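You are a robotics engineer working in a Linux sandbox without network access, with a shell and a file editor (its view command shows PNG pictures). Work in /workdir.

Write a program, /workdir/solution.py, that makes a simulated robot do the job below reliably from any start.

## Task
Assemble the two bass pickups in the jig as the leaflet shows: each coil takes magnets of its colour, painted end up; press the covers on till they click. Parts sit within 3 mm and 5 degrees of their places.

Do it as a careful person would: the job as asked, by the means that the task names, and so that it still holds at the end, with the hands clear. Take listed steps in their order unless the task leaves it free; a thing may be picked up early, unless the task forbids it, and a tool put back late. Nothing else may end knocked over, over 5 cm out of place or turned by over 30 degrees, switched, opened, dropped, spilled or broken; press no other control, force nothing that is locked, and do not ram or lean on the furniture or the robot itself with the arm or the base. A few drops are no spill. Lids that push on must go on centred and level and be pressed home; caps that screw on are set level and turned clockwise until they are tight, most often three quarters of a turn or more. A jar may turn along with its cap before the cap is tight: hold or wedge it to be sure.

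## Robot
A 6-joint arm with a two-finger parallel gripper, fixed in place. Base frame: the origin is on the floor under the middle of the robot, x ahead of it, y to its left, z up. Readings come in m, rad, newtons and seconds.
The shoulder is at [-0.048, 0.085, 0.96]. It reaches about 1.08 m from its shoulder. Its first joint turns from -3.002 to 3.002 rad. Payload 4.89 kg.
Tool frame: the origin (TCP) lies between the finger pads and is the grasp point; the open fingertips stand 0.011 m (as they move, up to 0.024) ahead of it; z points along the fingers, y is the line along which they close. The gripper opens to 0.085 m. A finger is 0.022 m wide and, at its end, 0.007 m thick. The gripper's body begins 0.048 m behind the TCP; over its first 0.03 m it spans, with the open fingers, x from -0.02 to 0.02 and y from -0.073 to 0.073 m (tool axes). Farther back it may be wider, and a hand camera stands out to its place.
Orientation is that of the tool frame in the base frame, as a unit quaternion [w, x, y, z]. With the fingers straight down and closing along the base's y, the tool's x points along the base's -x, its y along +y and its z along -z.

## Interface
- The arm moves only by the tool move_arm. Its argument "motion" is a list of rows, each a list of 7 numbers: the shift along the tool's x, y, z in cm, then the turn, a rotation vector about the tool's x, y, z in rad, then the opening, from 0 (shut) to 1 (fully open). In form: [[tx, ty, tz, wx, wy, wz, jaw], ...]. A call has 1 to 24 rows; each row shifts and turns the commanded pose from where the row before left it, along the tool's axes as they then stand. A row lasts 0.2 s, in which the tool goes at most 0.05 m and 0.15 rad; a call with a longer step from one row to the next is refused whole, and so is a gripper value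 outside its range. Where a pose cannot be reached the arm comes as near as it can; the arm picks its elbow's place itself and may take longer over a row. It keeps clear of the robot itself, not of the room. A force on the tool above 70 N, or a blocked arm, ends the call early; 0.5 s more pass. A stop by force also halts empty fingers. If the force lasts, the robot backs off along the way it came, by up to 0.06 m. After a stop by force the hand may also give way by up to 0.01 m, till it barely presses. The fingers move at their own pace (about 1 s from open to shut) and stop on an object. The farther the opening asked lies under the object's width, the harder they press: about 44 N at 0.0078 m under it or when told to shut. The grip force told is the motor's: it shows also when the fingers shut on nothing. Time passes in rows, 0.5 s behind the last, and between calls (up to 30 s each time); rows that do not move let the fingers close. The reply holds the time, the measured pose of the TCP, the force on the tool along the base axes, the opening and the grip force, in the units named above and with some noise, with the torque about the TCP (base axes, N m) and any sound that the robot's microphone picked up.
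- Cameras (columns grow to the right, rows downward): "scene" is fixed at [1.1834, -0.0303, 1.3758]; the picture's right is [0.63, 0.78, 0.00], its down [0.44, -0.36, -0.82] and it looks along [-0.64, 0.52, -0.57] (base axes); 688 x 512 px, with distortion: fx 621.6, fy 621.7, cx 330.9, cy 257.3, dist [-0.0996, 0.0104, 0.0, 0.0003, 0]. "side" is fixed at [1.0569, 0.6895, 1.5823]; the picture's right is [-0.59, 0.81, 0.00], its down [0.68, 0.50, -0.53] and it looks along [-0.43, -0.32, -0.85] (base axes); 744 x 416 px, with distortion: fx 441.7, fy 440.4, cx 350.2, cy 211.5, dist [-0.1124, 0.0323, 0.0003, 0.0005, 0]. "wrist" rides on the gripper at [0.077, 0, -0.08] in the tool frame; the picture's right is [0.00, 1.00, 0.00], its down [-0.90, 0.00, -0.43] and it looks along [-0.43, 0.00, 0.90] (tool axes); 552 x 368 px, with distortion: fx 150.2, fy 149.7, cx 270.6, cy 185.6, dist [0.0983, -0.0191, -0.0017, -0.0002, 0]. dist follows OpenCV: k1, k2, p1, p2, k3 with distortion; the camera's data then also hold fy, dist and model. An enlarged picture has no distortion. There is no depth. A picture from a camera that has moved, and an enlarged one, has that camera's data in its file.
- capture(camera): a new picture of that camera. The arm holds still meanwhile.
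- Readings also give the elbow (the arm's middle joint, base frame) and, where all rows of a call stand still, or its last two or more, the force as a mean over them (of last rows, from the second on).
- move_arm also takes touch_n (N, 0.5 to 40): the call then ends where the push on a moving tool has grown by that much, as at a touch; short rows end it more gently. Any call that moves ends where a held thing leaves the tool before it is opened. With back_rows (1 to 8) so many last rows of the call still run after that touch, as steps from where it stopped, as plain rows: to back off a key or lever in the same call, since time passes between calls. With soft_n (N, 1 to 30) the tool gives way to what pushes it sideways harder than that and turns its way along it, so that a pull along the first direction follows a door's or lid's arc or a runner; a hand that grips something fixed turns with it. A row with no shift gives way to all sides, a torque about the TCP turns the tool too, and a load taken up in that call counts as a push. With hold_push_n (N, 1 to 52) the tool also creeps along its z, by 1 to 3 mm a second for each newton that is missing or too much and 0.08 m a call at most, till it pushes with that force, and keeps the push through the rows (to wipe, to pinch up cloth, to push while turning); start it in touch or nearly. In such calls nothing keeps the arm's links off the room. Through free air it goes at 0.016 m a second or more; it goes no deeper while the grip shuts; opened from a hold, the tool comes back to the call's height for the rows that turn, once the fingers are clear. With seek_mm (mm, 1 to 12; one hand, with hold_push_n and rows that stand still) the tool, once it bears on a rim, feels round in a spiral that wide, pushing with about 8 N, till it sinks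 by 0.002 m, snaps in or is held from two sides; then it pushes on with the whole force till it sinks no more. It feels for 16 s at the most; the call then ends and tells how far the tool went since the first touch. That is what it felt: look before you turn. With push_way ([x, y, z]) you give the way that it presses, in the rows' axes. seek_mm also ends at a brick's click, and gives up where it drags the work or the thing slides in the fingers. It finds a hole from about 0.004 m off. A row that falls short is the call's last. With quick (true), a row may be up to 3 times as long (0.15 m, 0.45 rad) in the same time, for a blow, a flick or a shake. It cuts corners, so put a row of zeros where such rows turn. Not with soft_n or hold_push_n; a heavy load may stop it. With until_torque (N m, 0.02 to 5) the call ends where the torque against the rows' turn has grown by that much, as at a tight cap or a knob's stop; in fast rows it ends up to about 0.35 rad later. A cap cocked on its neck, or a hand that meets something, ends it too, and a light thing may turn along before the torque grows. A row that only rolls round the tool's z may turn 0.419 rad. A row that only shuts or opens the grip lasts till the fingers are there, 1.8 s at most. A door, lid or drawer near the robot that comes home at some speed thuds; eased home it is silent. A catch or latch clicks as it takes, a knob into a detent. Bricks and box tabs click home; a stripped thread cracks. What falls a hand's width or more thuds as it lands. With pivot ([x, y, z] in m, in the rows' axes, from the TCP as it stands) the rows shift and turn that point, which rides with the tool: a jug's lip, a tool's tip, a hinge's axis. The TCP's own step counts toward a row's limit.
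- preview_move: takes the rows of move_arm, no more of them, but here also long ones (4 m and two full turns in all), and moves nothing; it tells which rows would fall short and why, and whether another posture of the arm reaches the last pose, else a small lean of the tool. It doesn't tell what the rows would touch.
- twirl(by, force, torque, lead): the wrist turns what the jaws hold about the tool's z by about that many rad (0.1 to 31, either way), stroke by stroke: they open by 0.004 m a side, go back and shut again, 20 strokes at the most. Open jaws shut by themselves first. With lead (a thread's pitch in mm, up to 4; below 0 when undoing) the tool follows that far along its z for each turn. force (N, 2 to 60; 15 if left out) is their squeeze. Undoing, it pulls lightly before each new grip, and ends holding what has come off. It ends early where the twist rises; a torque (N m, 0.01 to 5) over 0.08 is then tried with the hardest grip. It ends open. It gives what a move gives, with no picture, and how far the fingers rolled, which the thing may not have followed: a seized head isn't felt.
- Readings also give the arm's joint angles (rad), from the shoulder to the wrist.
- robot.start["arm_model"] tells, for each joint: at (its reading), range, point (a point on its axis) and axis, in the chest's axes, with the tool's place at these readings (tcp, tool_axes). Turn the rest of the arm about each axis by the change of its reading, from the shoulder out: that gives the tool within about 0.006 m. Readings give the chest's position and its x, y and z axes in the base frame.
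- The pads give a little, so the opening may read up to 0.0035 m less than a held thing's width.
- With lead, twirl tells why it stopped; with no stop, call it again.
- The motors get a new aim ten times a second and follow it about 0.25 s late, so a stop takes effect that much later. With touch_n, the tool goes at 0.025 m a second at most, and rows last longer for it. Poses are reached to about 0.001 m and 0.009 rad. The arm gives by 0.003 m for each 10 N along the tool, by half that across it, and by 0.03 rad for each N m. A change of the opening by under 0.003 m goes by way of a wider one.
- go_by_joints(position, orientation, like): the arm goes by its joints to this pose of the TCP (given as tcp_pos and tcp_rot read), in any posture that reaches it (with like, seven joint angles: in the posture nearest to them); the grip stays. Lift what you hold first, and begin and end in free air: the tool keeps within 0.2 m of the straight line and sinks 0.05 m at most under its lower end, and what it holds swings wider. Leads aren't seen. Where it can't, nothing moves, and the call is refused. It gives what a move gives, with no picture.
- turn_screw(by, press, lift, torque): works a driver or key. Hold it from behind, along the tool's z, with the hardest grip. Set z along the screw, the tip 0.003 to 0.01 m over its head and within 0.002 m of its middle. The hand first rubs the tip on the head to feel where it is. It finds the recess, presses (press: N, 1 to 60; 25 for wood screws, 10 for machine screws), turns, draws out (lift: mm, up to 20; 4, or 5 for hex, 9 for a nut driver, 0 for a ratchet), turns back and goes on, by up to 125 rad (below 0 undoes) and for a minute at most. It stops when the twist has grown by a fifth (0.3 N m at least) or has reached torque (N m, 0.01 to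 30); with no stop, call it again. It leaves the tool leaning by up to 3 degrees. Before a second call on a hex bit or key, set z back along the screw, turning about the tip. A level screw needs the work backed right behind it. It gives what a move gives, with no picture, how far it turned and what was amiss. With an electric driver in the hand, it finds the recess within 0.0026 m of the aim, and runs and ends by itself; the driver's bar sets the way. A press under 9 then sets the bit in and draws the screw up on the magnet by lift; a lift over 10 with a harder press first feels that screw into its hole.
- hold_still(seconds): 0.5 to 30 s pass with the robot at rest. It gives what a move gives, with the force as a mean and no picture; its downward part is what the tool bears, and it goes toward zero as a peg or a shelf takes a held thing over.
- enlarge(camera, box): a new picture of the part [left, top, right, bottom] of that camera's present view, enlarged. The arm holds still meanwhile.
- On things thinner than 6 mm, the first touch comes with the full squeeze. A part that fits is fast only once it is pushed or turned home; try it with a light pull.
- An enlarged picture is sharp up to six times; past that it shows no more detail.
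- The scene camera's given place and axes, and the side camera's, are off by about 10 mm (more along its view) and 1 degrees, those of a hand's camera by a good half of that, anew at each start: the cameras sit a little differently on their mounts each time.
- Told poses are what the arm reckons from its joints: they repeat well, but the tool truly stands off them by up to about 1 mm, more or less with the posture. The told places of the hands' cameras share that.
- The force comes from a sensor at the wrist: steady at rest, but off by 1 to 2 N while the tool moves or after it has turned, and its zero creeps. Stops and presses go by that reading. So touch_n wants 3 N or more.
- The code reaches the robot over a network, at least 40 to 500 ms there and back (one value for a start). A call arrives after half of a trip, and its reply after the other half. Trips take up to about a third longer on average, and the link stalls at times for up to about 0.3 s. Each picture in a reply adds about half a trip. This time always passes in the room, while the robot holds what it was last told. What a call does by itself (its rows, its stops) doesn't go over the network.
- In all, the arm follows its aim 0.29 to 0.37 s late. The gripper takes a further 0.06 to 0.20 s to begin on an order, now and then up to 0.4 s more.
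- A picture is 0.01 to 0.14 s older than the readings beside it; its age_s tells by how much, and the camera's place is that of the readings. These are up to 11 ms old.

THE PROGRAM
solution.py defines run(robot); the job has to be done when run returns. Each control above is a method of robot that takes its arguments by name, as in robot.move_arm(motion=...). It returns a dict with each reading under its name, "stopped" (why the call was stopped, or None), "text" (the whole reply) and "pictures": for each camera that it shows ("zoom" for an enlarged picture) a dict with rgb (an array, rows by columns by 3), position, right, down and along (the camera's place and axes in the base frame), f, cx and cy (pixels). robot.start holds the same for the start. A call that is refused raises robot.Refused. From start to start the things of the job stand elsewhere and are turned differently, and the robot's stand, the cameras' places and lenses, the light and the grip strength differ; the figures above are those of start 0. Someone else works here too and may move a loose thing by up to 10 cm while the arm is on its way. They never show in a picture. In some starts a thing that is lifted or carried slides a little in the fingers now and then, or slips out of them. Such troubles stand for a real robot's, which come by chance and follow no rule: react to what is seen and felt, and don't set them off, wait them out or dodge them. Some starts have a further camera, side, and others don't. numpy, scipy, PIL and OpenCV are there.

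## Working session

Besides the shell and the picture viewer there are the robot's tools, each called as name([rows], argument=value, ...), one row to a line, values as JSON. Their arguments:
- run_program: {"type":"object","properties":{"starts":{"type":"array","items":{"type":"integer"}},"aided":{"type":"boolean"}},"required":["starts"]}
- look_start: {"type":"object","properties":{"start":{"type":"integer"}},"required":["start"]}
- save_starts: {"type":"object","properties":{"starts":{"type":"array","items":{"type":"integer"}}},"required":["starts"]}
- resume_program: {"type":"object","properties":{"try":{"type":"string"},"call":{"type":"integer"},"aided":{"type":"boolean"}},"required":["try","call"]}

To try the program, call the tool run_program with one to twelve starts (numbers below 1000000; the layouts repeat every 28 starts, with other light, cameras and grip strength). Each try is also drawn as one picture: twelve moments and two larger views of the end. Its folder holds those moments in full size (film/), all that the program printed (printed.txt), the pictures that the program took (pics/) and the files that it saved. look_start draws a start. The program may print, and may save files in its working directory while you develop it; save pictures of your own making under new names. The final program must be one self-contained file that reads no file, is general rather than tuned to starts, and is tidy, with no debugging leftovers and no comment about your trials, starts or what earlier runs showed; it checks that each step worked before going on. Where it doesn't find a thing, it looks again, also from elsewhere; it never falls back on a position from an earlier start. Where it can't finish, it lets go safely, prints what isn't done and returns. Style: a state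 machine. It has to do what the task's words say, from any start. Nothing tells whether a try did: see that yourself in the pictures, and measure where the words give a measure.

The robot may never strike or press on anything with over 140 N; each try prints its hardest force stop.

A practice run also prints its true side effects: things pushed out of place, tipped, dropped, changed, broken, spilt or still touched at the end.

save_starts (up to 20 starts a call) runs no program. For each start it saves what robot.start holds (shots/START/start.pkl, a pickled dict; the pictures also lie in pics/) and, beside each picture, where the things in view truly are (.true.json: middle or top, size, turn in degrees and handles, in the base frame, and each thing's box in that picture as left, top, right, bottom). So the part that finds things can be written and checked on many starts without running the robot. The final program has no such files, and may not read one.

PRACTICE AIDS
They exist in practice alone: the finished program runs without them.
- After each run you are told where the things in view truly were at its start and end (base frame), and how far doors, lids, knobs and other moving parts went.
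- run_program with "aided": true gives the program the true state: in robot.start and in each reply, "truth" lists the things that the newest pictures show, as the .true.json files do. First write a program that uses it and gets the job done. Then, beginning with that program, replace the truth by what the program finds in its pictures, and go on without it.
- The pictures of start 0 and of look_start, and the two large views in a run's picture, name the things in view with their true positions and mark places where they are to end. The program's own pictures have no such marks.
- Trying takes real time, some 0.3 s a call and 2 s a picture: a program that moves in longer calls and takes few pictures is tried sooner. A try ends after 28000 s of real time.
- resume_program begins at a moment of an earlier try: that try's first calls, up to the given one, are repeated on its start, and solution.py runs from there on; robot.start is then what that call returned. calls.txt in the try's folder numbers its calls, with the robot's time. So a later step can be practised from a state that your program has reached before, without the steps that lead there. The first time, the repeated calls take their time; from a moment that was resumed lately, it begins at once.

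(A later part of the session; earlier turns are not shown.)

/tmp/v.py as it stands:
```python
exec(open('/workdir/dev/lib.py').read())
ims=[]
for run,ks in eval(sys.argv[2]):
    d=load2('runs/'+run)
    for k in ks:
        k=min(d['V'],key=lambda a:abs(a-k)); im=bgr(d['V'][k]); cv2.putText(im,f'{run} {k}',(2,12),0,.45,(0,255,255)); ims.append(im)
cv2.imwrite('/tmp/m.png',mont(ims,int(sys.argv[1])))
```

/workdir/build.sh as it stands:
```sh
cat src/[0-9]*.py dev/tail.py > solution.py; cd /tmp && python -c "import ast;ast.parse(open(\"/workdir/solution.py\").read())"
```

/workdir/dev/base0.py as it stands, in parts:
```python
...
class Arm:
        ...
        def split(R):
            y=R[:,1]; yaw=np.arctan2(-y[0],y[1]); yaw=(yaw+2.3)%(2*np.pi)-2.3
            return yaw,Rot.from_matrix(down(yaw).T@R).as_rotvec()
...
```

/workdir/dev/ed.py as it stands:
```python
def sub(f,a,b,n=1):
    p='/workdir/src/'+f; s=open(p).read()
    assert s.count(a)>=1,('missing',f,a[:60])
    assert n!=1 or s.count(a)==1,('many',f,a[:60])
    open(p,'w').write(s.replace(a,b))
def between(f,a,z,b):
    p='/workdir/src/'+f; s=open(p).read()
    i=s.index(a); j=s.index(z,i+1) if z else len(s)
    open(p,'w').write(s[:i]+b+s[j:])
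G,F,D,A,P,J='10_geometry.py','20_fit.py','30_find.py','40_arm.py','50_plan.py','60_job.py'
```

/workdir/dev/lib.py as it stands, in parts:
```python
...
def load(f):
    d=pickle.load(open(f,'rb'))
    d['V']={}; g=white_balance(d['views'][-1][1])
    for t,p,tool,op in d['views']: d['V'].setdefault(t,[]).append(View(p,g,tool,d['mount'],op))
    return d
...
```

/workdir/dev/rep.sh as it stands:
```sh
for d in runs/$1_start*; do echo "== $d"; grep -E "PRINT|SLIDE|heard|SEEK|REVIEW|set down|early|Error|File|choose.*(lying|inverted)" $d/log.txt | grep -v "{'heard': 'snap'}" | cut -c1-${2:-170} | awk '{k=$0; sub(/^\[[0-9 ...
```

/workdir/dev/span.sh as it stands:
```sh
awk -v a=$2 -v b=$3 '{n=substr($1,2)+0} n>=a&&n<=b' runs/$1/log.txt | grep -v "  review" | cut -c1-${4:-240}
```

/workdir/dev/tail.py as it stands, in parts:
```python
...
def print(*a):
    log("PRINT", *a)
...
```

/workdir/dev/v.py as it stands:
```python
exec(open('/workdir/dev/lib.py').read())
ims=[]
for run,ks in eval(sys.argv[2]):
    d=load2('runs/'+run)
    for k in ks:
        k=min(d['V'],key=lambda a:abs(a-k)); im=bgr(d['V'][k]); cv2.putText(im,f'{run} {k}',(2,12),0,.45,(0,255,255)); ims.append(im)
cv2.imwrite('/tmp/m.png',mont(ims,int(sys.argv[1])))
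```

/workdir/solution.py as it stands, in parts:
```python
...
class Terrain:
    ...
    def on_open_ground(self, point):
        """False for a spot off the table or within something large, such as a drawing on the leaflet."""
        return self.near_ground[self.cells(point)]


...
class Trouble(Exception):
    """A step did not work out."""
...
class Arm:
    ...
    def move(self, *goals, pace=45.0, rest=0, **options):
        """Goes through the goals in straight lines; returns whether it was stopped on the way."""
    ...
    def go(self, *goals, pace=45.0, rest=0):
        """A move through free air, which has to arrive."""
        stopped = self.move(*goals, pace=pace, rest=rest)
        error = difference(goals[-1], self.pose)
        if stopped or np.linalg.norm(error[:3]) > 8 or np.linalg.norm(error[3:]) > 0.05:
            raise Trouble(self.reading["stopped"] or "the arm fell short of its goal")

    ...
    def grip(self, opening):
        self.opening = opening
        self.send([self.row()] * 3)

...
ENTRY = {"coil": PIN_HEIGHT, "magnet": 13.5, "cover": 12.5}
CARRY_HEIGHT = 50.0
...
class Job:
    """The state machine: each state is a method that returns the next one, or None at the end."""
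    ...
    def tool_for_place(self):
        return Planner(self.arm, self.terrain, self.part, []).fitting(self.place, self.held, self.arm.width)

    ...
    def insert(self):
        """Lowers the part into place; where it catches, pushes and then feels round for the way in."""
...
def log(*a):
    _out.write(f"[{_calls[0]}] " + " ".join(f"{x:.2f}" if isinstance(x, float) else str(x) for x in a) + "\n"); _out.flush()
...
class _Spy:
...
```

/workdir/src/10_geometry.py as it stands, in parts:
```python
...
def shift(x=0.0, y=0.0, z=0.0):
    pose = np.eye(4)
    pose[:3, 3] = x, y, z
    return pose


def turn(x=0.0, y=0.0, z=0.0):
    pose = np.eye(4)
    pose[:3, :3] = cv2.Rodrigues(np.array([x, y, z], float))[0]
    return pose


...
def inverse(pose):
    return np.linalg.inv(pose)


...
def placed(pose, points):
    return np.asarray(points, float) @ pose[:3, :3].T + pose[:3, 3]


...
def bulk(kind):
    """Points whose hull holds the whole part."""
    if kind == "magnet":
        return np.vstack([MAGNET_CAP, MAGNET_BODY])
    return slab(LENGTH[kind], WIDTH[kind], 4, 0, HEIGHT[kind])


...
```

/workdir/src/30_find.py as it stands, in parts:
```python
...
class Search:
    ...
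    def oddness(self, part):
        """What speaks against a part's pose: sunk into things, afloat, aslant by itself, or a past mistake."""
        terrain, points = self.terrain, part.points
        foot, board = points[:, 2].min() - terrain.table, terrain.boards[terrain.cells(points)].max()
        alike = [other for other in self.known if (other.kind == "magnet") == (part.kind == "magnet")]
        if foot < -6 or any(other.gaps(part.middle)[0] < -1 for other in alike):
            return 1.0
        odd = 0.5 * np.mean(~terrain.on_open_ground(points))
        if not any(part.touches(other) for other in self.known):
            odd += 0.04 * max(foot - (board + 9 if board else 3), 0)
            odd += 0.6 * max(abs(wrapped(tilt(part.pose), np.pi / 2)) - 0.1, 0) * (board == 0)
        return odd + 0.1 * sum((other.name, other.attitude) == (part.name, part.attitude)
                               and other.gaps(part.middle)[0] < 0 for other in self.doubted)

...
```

```bash
cd /workdir && sed -i "s/ring(5.0, top - [0-9], x)/ring(5.0, top - 1, x)/" src/10_geometry.py && python - <<'E'
import sys; sys.path.insert(0,'dev')
from ed import *
sub(D,'if foot < -6 or any(','if any(')
sub(D,'odd = 0.5 * np.mean(~terrain.on_open_ground(points))','odd = 0.5 * np.mean(~terrain.on_open_ground(points)) + 0.04 * max(-foot - 4, 0)')
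E
cat > dev/drop.py <<'E'

# dev: parts are dropped on purpose somewhere along the carry
_rng = [None]; _dropped = {}
_carry = Job.carry
def _dropping(self):
    if _rng[0] is None: _rng[0] = np.random.default_rng(int(abs(self.arm.mount[0, 3]) * 10) + SEED)
    r = _rng[0]; arm = self.arm
    if self.step not in _dropped and r.random() < PDROP[self.step.kind]:
        _dropped[self.step] = 1
        goal = shift(z=ENTRY[self.part.kind] + 14) @ self.tool_for_place()
        lift = lambda p: shift(z=max(self.table + CARRY_HEIGHT - placed(p @ self.held, bulk(self.part.kind))[:, 2].min(), 0)) @ p
        a, b = lift(arm.aim), lift(goal)
        way = arm.way(a, b, 5); k = int(len(way) * r.uniform(*WHERE)) - 1
        arm.go(a, way[k] @ turn(*r.normal(0, WOBBLE, 2), 0), pace=25)
        log("PRINT DROP", self.part.name, placed(inverse(self.jig) @ arm.pose @ self.held, (0, 0, 0)).round())
        arm.opening = self.plan.grip.width + 10
        arm.move(shift(*r.normal(0, 18, 2), 0) @ arm.aim, pace=8, rest=2)
        raise Trouble("dropped on purpose")
    _dropped[self.step] = 1
    return _carry(self)
_dropping.__name__ = "carry"
Job.carry = _dropping
_cap = _Spy.__getattr__
def _truthful(s, k):
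    f = _cap(s, k)
    if k != 'enlarge': return f
    def g(**kw):
        r = f(**kw)
        odd = [f"{t['name']} {(np.array(t['centre']) * 1000).round()} tilt {t['tilt']}" for t in r.get('truth', []) if t['name'].split()[-1] in ('coil', 'magnet', 'cover') and t.get('tilt', 0) > 3]
        for o in odd:
            if o not in _dropped: _dropped[o] = 1; log("PRINT TRUE", o)
        return r
    return g
_Spy.__getattr__ = _truthful
E
sh build.sh; (echo 'SEED=1; PDROP=dict(coil=1,magnet=.4,cover=1); WHERE=(.5,1); WOBBLE=.15'; cat dev/drop.py) >> solution.py
```

```text
(no output)
```

run_program(starts=[16,21,13], aided=true)

```text
start 16: the program ran to its end; ended at 1910 s after 1025 calls; force stops 0; side effects: none; picture: runs/021_start16/film.png
truly, at the start (base frame, m): red pickup coil middle [0.541, 0.527, 0.748], turned -83.0 degrees; red pole magnet middle [0.747, 0.404, 0.75], turned 149.0 degrees; red pole magnet middle [0.852, 0.427, 0.752], turned 35.0 degrees; red pole magnet middle [0.661, 0.356, 0.75], turned -114.0 degrees; red pole magnet middle [0.628, 0.551, 0.75], turned -19.0 degrees; blue pickup coil middle [0.48, 0.446, 0.748], turned 96.0 degrees; blue pole magnet middle [0.774, 0.255, 0.75], turned -172.0 degrees; blue pole magnet middle [0.706, 0.355, 0.75], turned -16.0 degrees; blue pole magnet middle [0.795, 0.361, 0.75], turned -60.0 degrees; blue pole magnet middle [0.712, 0.554, 0.75], turned -9.0 degrees; black pickup cover middle [0.59, 0.329, 0.748], turned -148.0 degrees; cream pickup cover middle [0.703, 0.29, 0.748], turned -152.0 degrees; spare gear wheel middle [0.855, 0.285, 0.744], turned 180.0 degrees
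truly, at the end (base frame, m): red pickup coil middle [0.665, 0.419, 0.768], turned 0.0 degrees; red pole magnet middle [0.674, 0.418, 0.772], turned 148.0 degrees; red pole magnet middle [0.693, 0.419, 0.772], turned 43.0 degrees; red pole magnet middle [0.655, 0.419, 0.772], turned -169.0 degrees; red pole magnet middle [0.636, 0.418, 0.772], turned 76.0 degrees; blue pickup coil middle [0.665, 0.491, 0.768], turned 0.0 degrees; blue pole magnet middle [0.656, 0.491, 0.772], turned -101.0 degrees; blue pole magnet middle [0.675, 0.491, 0.772], turned -88.0 degrees; blue pole magnet middle [0.636, 0.491, 0.772], turned 34.0 degrees; blue pole magnet middle [0.694, 0.491, 0.772], turned 101.0 degrees; black pickup cover middle [0.59, 0.329, 0.748], turned -148.0 degrees; cream pickup cover middle [0.696, 0.463, 0.76], turned 179.0 degrees; magnet rack middle [0.823, 0.487, 0.744], turned 6.0 degrees; thumb nut middle [0.979, 0.347, 0.818], turned 180.0 degrees; nylon thrust washer middle [0.979, 0.347, 0.812], turned 180.0 degrees; brass gear wheel middle [0.979, 0.347, 0.805], turned 180.0 degrees

start 21: the program ran to its end; ended at 1497 s after 684 calls; force stops 0; side effects: none; picture: runs/021_start21/film.png
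truly, at the start (base frame, m): red pickup coil middle [0.509, 0.615, 0.748], turned 10.0 degrees; red pole magnet middle [0.466, 0.367, 0.75], turned -179.0 degrees; red pole magnet middle [0.37, 0.62, 0.75], turned 97.0 degrees; red pole magnet middle [0.547, 0.409, 0.75], turned 172.0 degrees; red pole magnet middle [0.711, 0.419, 0.75], turned -27.0 degrees; blue pickup coil middle [0.354, 0.404, 0.748], turned -144.0 degrees; blue pole magnet middle [0.598, 0.631, 0.75], turned -11.0 degrees; blue pole magnet middle [0.668, 0.484, 0.752], turned -90.0 degrees; blue pole magnet middle [0.515, 0.39, 0.75], turned -81.0 degrees; blue pole magnet middle [0.683, 0.611, 0.75], turned 57.0 degrees; black pickup cover middle [0.389, 0.542, 0.748], turned -83.0 degrees; cream pickup cover middle [0.606, 0.335, 0.748], turned -46.0 degrees; spare gear wheel middle [0.705, 0.335, 0.744], turned -180.0 degrees
truly, at the end (base frame, m): red pickup coil middle [0.515, 0.469, 0.768], turned 180.0 degrees; red pole magnet middle [0.506, 0.469, 0.772], turned -101.0 degrees; red pole magnet middle [0.543, 0.469, 0.772], turned -56.0 degrees; red pole magnet middle [0.486, 0.469, 0.772], turned -102.0 degrees; red pole magnet middle [0.525, 0.469, 0.772], turned -36.0 degrees; blue pickup coil middle [0.515, 0.541, 0.768], turned -180.0 degrees; blue pole magnet middle [0.524, 0.541, 0.772], turned 79.0 degrees; blue pole magnet middle [0.486, 0.541, 0.772], turned 1.0 degrees; blue pole magnet middle [0.544, 0.541, 0.772], turned 79.0 degrees; blue pole magnet middle [0.505, 0.541, 0.772], turned 146.0 degrees; black pickup cover middle [0.38, 0.549, 0.748], turned -86.0 degrees; cream pickup cover middle [0.557, 0.513, 0.76], turned 2.0 degrees; magnet rack middle [0.647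, 0.506, 0.744], turned -2.0 degrees; thumb nut middle [0.829, 0.397, 0.818], turned 180.0 degrees; nylon thrust washer middle [0.829, 0.397, 0.812], turned -180.0 degrees; brass gear wheel middle [0.829, 0.397, 0.805], turned 180.0 degrees

start 13: the program ran to its end; ended at 987 s after 438 calls; force stops 0; side effects: none; picture: runs/021_start13/film.png
truly, at the start (base frame, m): red pickup coil middle [0.45, 0.448, 0.748], turned 91.0 degrees; red pole magnet middle [0.669, 0.211, 0.75], turned -174.0 degrees; red pole magnet middle [0.613, 0.532, 0.75], turned 112.0 degrees; red pole magnet middle [0.625, 0.19, 0.75], turned -133.0 degrees; red pole magnet middle [0.782, 0.313, 0.75], turned 18.0 degrees; blue pickup coil middle [0.376, 0.418, 0.748], turned 86.0 degrees; blue pole magnet middle [0.789, 0.355, 0.75], turned 121.0 degrees; blue pole magnet middle [0.596, 0.275, 0.75], turned 110.0 degrees; blue pole magnet middle [0.655, 0.252, 0.75], turned 132.0 degrees; blue pole magnet middle [0.509, 0.314, 0.75], turned -5.0 degrees; black pickup cover middle [0.407, 0.289, 0.748], turned 179.0 degrees; cream pickup cover middle [0.464, 0.212, 0.748], turned -25.0 degrees
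truly, at the end (base frame, m): red pickup coil middle [0.565, 0.369, 0.768], turned -180.0 degrees; red pole magnet middle [0.669, 0.211, 0.75], turned -174.0 degrees; red pole magnet middle [0.613, 0.532, 0.75], turned 112.0 degrees; red pole magnet middle [0.625, 0.19, 0.75], turned -133.0 degrees; red pole magnet middle [0.782, 0.313, 0.75], turned 18.0 degrees; blue pickup coil middle [0.565, 0.441, 0.768], turned -180.0 degrees; blue pole magnet middle [0.574, 0.441, 0.772], turned 103.0 degrees; blue pole magnet middle [0.58, 0.331, 0.75], turned -59.0 degrees; blue pole magnet middle [0.536, 0.441, 0.772], turned -174.0 degrees; blue pole magnet middle [0.555, 0.441, 0.772], turned -101.0 degrees; black pickup cover middle [0.407, 0.289, 0.748], turned 179.0 degrees; cream pickup cover middle [0.464, 0.212, 0.748], turned -25.0 degrees; magnet rack middle [0.71, 0.405, 0.744], turned 0.0 degrees; thumb nut middle [0.879, 0.297, 0.818], turned 180.0 degrees; brass gear wheel middle [0.879, 0.297, 0.805], turned 180.0 degrees; thumb nut middle [0.879, 0.243, 0.818], turned 180.0 degrees
```

```bash
cd /workdir && sh dev/rep.sh 021 150 45
```

```text
== runs/021_start13
[46] PRINT DROP blue coil [-60.  22.  30.]
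[47] PRINT carry: dropped on purpose
[50] set down blue coil upright [384.73 404.85 739.88] -6.05 yaw 1.83 lean [-0.01  0.  ]
[54] PRINT TRUE blue pickup coil [522. 400. 760.] tilt 180
[64] choose blue coil [521.3  399.55 759.76] cost 5.58 yaw 2.99 lean [52.3   0.82] inverted False 38.00
[75] set down blue coil inverted [376.67 434.93 790.68] 1.01 yaw 1.83 lean [-64.3   0. ]
[120] PRINT DROP red coil [-42.   9.  34.]
[121] PRINT carry: dropped on purpose
[124] set down red coil upright [429.73 419.85 739.88] -5.48 yaw 1.57 lean [-0.24  0.  ]
[128] PRINT TRUE red pickup coil [514. 411. 767.] tilt 26
[209] PRINT DROP blue magnet [ 20. -47.  30.]
[210] PRINT carry: dropped on purpose
[213] set down blue magnet upright [594.73 269.85 739.88] -6.10 yaw -0.00 lean [0.24 0.  ]
[217] PRINT TRUE blue pole magnet [580. 331. 750.] tilt 138
[264] choose blue magnet [579.03 330.81 744.23] cost 65.17 yaw -1.12 lean [56.92 -0.25] lying False 20.50
[269] PRINT examine: the blue magnet is not where it was
[286] choose blue magnet [504.51 439.35 771.21] cost 131.59 yaw 3.14 lean [40.  0.] inverted False 20.50
[291] PRINT examine: the blue magnet is not where it was
[325] choose blue magnet [581.31 326.34 746.05] cost 1.10 yaw 1.40 lean [-0.  0.] inverted False 20.50
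[329] PRINT examine: the blue magnet is not where it was
[363] choose blue magnet [578.72 330.96 744.82] cost 118.94 yaw -1.09 lean [56.71 -0.13] lying False 20.50
[368] PRINT examine: the blue magnet is not where it was
[403] PRINT survey: no loose blue magnet is in sight
[438] PRINT Not fitted: blue magnet, red magnet, red magnet, red magnet, red magnet, cream cover, black cover
== runs/021_start16
[46] PRINT DROP blue coil [-46.  27.  33.]
[47] PRINT carry: dropped on purpose
[50] set down blue coil upright [500.49 379.51 740.05] -4.96 yaw 1.31 lean [-0.26  0.  ]
[54] PRINT TRUE blue pickup coil [557. 450. 755.] tilt 171
[64] choose blue coil [557.19 450.72 754.38] cost 1.39 yaw 0.18 lean [42.92  4.73] inverted False 38.00
[75] set down blue coil inverted [508.55 409.59 790.85] 0.34 yaw 1.31 lean [-64.1   0. ]
[122] PRINT carry: stopped in row 10: the held thing left the tool; the commanded pose is now the measured one
[167] PRINT DROP blue magnet [-22.  22.  30.]
[168] PRINT carry: dropped on purpose
[172] set down blue magnet upright [845.49 349.51 740.05] -5.33 yaw -0.00 lean [0.08 0.  ]
[176] PRINT TRUE blue pole magnet [674. 468. 757.] tilt 90
[213] PRINT DROP blue magnet [11. 61. 30.]
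[214] PRINT carry: dropped on purpose
[217] set down blue magnet upright [695.49 559.51 740.05] -5.86 yaw 0.79 lean [-12.09   0.  ]
[221] PRINT TRUE blue pole magnet [660. 602. 745.] tilt 90
[256] choose blue magnet [660.12 598.54 745.19] cost 109.37 yaw 1.14 lean [-0.    0.37] lying True 30.00
[266] set down blue magnet lying [583.71 579.26 744.8 ] 0.10 yaw 2.09 lean [0.02 0.  ]
[270] PRINT TRUE blue pole magnet [575. 575. 745.] tilt 90
[280] choose blue magnet [576.   574.01 743.07] cost 1.28 yaw 0.29 lean [-37.39   0.  ] lying False 20.50
[287]  touched early -0.76
[292] set down blue magnet lying [575.49 574.51 740.05] 0.91 yaw -3.14 lean [52.13 -0.  ]
[314] PRINT DROP blue magnet [-1. 41. 31.]
[315] PRINT carry: dropped on purpose
[319] set down blue magnet upright [575.49 574.51 740.05] -5.81 yaw 0.52 lean [-7.78  0.  ]
[323] PRINT TRUE blue pole magnet [815. 609. 745.] tilt 90
[333] choose blue magnet [674.54 467.55 757.23] cost 126.27 yaw 1.63 lean [-38.56  -0.02] lying False 20.50
[340]  touched early -1.00
[345] set down blue magnet lying [545.49 469.51 740.05] 0.72 yaw -3.14 lean [52.03 -0.  ]
[378] choose blue magnet [814.25 607.44 743.55] cost 427.40 yaw -2.29 lean [40.1   0.89] lying True 30.00
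[388]  touched early 16.04
[388] PRINT grasp: the fingers met something on their way down
[404] choose blue magnet [604.83 489.99 772.02] cost 114.58 yaw -3.14 lean [40.  0.] inverted False 20.50
[409] PRINT examine: the blue magnet is not where it was
[425] choose blue magnet [814.97 607.05 743.98] cost 500.97 yaw 0.74 lean [-32.02  -1.74] lying True 30.00
[433]  touched early 11.84
[433] PRINT grasp: the fingers met something on their way down
[449] choose blue magnet [814.51 606.81 744.11] cost 545.47 yaw -2.27 lean [40.09  1.15] lying True 30.00
[459]  touched early 7.41
[459] PRINT grasp: the fingers met something on their way down
[475] choose blue magnet [813.95 607.02 744.72] cost 587.96 yaw 0.80 lean [-32.11  -0.99] lying True 30.00
[483]  touched early 3.41
[483] PRINT grasp: the fingers met something on their way down
[499] choose blue magnet [814.17 606.58 745.91] cost 634.13 yaw 0.76 lean [-32.    -1.49] lying True 30.00
[506]  touched early 0.08
[511] set down blue magnet lying [580.24 582.73 744.8 ] 0.17 yaw -0.52 lean [-36.26   0.  ]
== runs/021_start21
[46] PRINT DROP blue coil [-58. -19.  30.]
[47] PRINT carry: dropped on purpose
[50] set down blue coil upright [350.42 399.8  741.62] -5.92 yaw 1.05 lean [-0.07  0.  ]
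[54] PRINT TRUE blue pickup coil [441. 505. 764.] tilt 103
[64] choose blue coil [434.98 505.59 763.75] cost 4.74 yaw 3.10 lean [1.11 6.25] lying False 26.50
[73] set down blue coil lying [382.43 416.81 749.9 ] -0.34 yaw 2.36 lean [ -0.02 -52.18]
[120] PRINT DROP red coil [-8. 15. 31.]
[121] PRINT carry: dropped on purpose
[124] set down red coil upright [380.42 414.8  741.62] -6.22 yaw 2.36 lean [-0.13  0.  ]
[128] PRINT TRUE red pickup coil [506. 498. 760.] tilt 180
[138] choose red coil [506.56 497.37 760.25] cost 215.23 yaw 0.03 lean [-0.06  1.02] inverted True 33.00
[144]  touched early 2.41
[148] set down red coil inverted [380.42 414.8  757.12] -0.67 yaw 2.36 lean [-0.08  0.  ]
[152] PRINT TRUE red pickup coil [380. 415. 748.] tilt 180
[162] choose red coil [380.33 414.74 749.06] cost 0.79 yaw 2.36 lean [52.76  0.3 ] inverted False 38.00
[174] set down red coil inverted [402.44 392.78 792.42] -0.36 yaw -0.79 lean [-64.4   0. ]
[239] PRINT DROP blue magnet [-15.  31.  30.]
[240] PRINT carry: dropped on purpose
[244] set down blue magnet upright [515.42 369.8  741.62] -5.90 yaw -0.00 lean [0. 0.]
[248] PRINT TRUE blue pole magnet [534. 519. 757.] tilt 90
[277] PRINT TRUE blue pole magnet [534. 518. 757.] tilt 90
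[301] choose blue magnet [534.06 518.46 759.02] cost 607.77 yaw 2.12 lean [-39.35  -0.02] lying False 15.50
[308]  touched early 9.24
[308] PRINT grasp: the fingers met something on their way down
[324] choose blue magnet [534.07 518.03 758.76] cost 641.29 yaw 2.13 lean [-38.43  -0.01] lying False 15.50
[331]  touched early -1.03
[336] set down blue magnet lying [425.42 399.8  741.62] -0.20 yaw 3.14 lean [52.2 -0. ]
[340] PRINT TRUE blue pickup coil [515. 543. 771.] tilt 19
[340] PRINT TRUE blue pole magnet [525. 545. 775.] tilt 19
[340] PRINT TRUE blue pole magnet [487. 545. 775.] tilt 19
[340] PRINT TRUE blue pole magnet [506. 545. 775.] tilt 19
[381] PRINT DROP red magnet [-64.  28.  32.]
[382] PRINT carry: dropped on purpose
[385] set down red magnet upright [350.42 639.8  741.62] -5.80 yaw -0.00 lean [0.32 0.  ]
[389] PRINT TRUE red pole magnet [455. 488. 757.] tilt 90
[452] PRINT DROP red magnet [ 66. -53.  34.]
[453] PRINT carry: dropped on purpose
[456] set down red magnet upright [665.42 384.8  741.62] -6.18 yaw -0.00 lean [0.01 0.  ]
[476]  touched early 2.61
[490] choose red magnet [455.03 488.01 758.69] cost 91.76 yaw 1.59 lean [-0.06  1.12] lying True 30.00
[496]  touched early -1.05
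[500] set down red magnet lying [385.92 429.8  746.37] -0.52 yaw 1.57 lean [-0.01  0.  ]
[504] PRINT TRUE red pole magnet [395. 431. 745.] tilt 90
[514] choose red magnet [395.46 431.87 746.77] cost 3.67 yaw 3.04 lean [-38.62  -0.08] lying False 20.50
[521]  touched early -1.10
```

```bash
cd /workdir && for s in 16 21; do grep -E "PRINT|SLIDE|SEEK|REVIEW|set down|early|choose.*cover|survey.*cover" runs/021_start$s/log.txt | awk '/DROP cream/{f=1} f' | cut -c1-170 | head -14; echo; done; sh dev/span.sh 021_start21 324 372 150 | grep -v shows
```

```text
[874] PRINT DROP cream cover [ 18. -36.  30.]
[875] PRINT carry: dropped on purpose
[878] set down cream cover upright [695.49 289.51 740.05] -5.42 yaw -0.00 lean [0.08 0.  ]
[882] PRINT TRUE cream pickup cover [696. 463. 760.] tilt 180
[892] survey 6 black cover [590 328 749] 0.95 0; cream cover [696 463 759] 0.76 122
[892] choose cream cover [696.03 462.59 758.71] cost 319.72 yaw -0.02 lean [26.88 32.2 ] lying False 21.80
[897] PRINT examine: the cream cover is not where it was
[913] survey 6 black cover [590 329 748] 0.94 1; cream cover [697 465 774] 0.62 115
[931] survey 15 black cover [590 329 748] 0.93 2; cream cover [697 466 773] 0.56 111
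[931] choose cream cover [696.58 465.56 773.33] cost 60.06 yaw -0.04 lean [ 3.32 21.34] lying False 21.80
[935] PRINT examine: the cream cover is not where it was
[951] survey 6 black cover [590 329 748] 0.92 1; cream cover [665 467 791] 0.55 72
[969] survey 15 black cover [590 329 748] 0.96 1
[969] PRINT survey: no loose cream cover is in sight

[568] PRINT DROP cream cover [ 24. -22.  30.]
[569] PRINT carry: dropped on purpose
[572] set down cream cover upright [605.42 339.8  741.62] -5.71 yaw -0.52 lean [-0.3  0. ]
[576] PRINT TRUE cream pickup cover [557. 513. 760.] tilt 180
[586] survey 6 black cover [380 549 749] 0.99 0; cream cover [557 513 761] 0.79 124
[586] choose cream cover [556.9  512.59 760.82] cost 144.54 yaw 3.05 lean [-11.78 -33.68] lying False 26.80
[592] PRINT examine: the cream cover is not where it was
[608] survey 6 black cover [380 549 749] 0.99 0; cream cover [558 512 763] 0.77 135
[608] choose cream cover [557.75 512.4  762.74] cost 385.55 yaw -0.17 lean [34.05 43.15] inverted True 32.30
[614] PRINT examine: the cream cover is not where it was
[631] survey 6 black cover [380 549 750] 0.98 0; cream cover [557 513 759] 0.69 125
[649] survey 15 black cover [380 549 750] 0.96 1
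[649] PRINT survey: no loose cream cover is in sight
[665] survey 6 black cover [380 549 750] 0.98 0; cream cover [557 512 759] 0.69 125

[324] survey 6 black cover [380 549 750] 0.98 0; cream cover [607 336 751] 0.99 1; blue magnet [534 518 759] 0.96 91; blue magnet [465 544 759] 0.63 9
[324] choose blue magnet [534.07 518.03 758.76] cost 641.29 yaw 2.13 lean [-38.43  -0.01] lying False 15.50
[329]   again [('lying', 0.97)]
[329] examine [ 0.64 -0.51 -0.02] foot 12.31 tilt 1.56 0.97
[331]  touched early -1.03
[333] grasp 9.30 40.40 [-0.5  0.  -0.7] held [-7.19  0.   33.11]
[336] set down blue magnet lying [425.42 399.8  741.62] -0.20 yaw 3.14 lean [52.2 -0. ]
[340] PRINT TRUE blue pickup coil [515. 543. 771.] tilt 19
[340] PRINT TRUE blue pole magnet [525. 545. 775.] tilt 19
[340] PRINT TRUE blue pole magnet [487. 545. 775.] tilt 19
[340] PRINT TRUE blue pole magnet [506. 545. 775.] tilt 19
[350] survey 6 black cover [380 549 750] 0.97 0; cream cover [606 335 751] 0.98 1; blue magnet [425 400 751] 1.00 0; red magnet [547 409 751] 1.00 0; 
[350] choose blue magnet [424.79 400.08 751.15] cost 0.00 yaw 1.57 lean [-0. -0.] upright False 20.50
[354]   again [('upright', 1.0), ('upright', 1.0)]
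[354] examine [ 0.49  0.17 -0.25] foot -0.22 tilt 0.00 1.00
[357] grasp 9.30 39.90 [ 1.1  0.3 -0.3] held [-0.2  0.  34.5]
[359]  inhand [-0.15 -0.01  0.69] [-0.03  0.31  0.  ] 0.88 9.30
[364]  settled [ 0.01 -0.22 15.87] [0.2 0.6 0.3]
[365]  down False [ 0.01 -0.39  5.17] -0.14
[369]  touch -0.23
[370]  pressed 8 -0.23 
```

```bash
cd /workdir && python dev/v.py 4 "[('021_start16',[882,886,890,892,895,897]),('021_start21',[589,592,329,340,359]),('021_start13',[267])]" 2>&1 | tail -1; python - <<'E'
import pickle
for r,a,b in(('021_start16',880,900),('021_start21',585,595),('021_start13',260,270)):
    print([v[0] for v in pickle.load(open(f'/workdir/runs/{r}/data.pkl','rb'))['views'] if a<v[0]<b])
E
```

```text
[882, 884, 886, 888, 890, 892, 894, 897]
[586, 589, 592]
[264, 266, 269]
```

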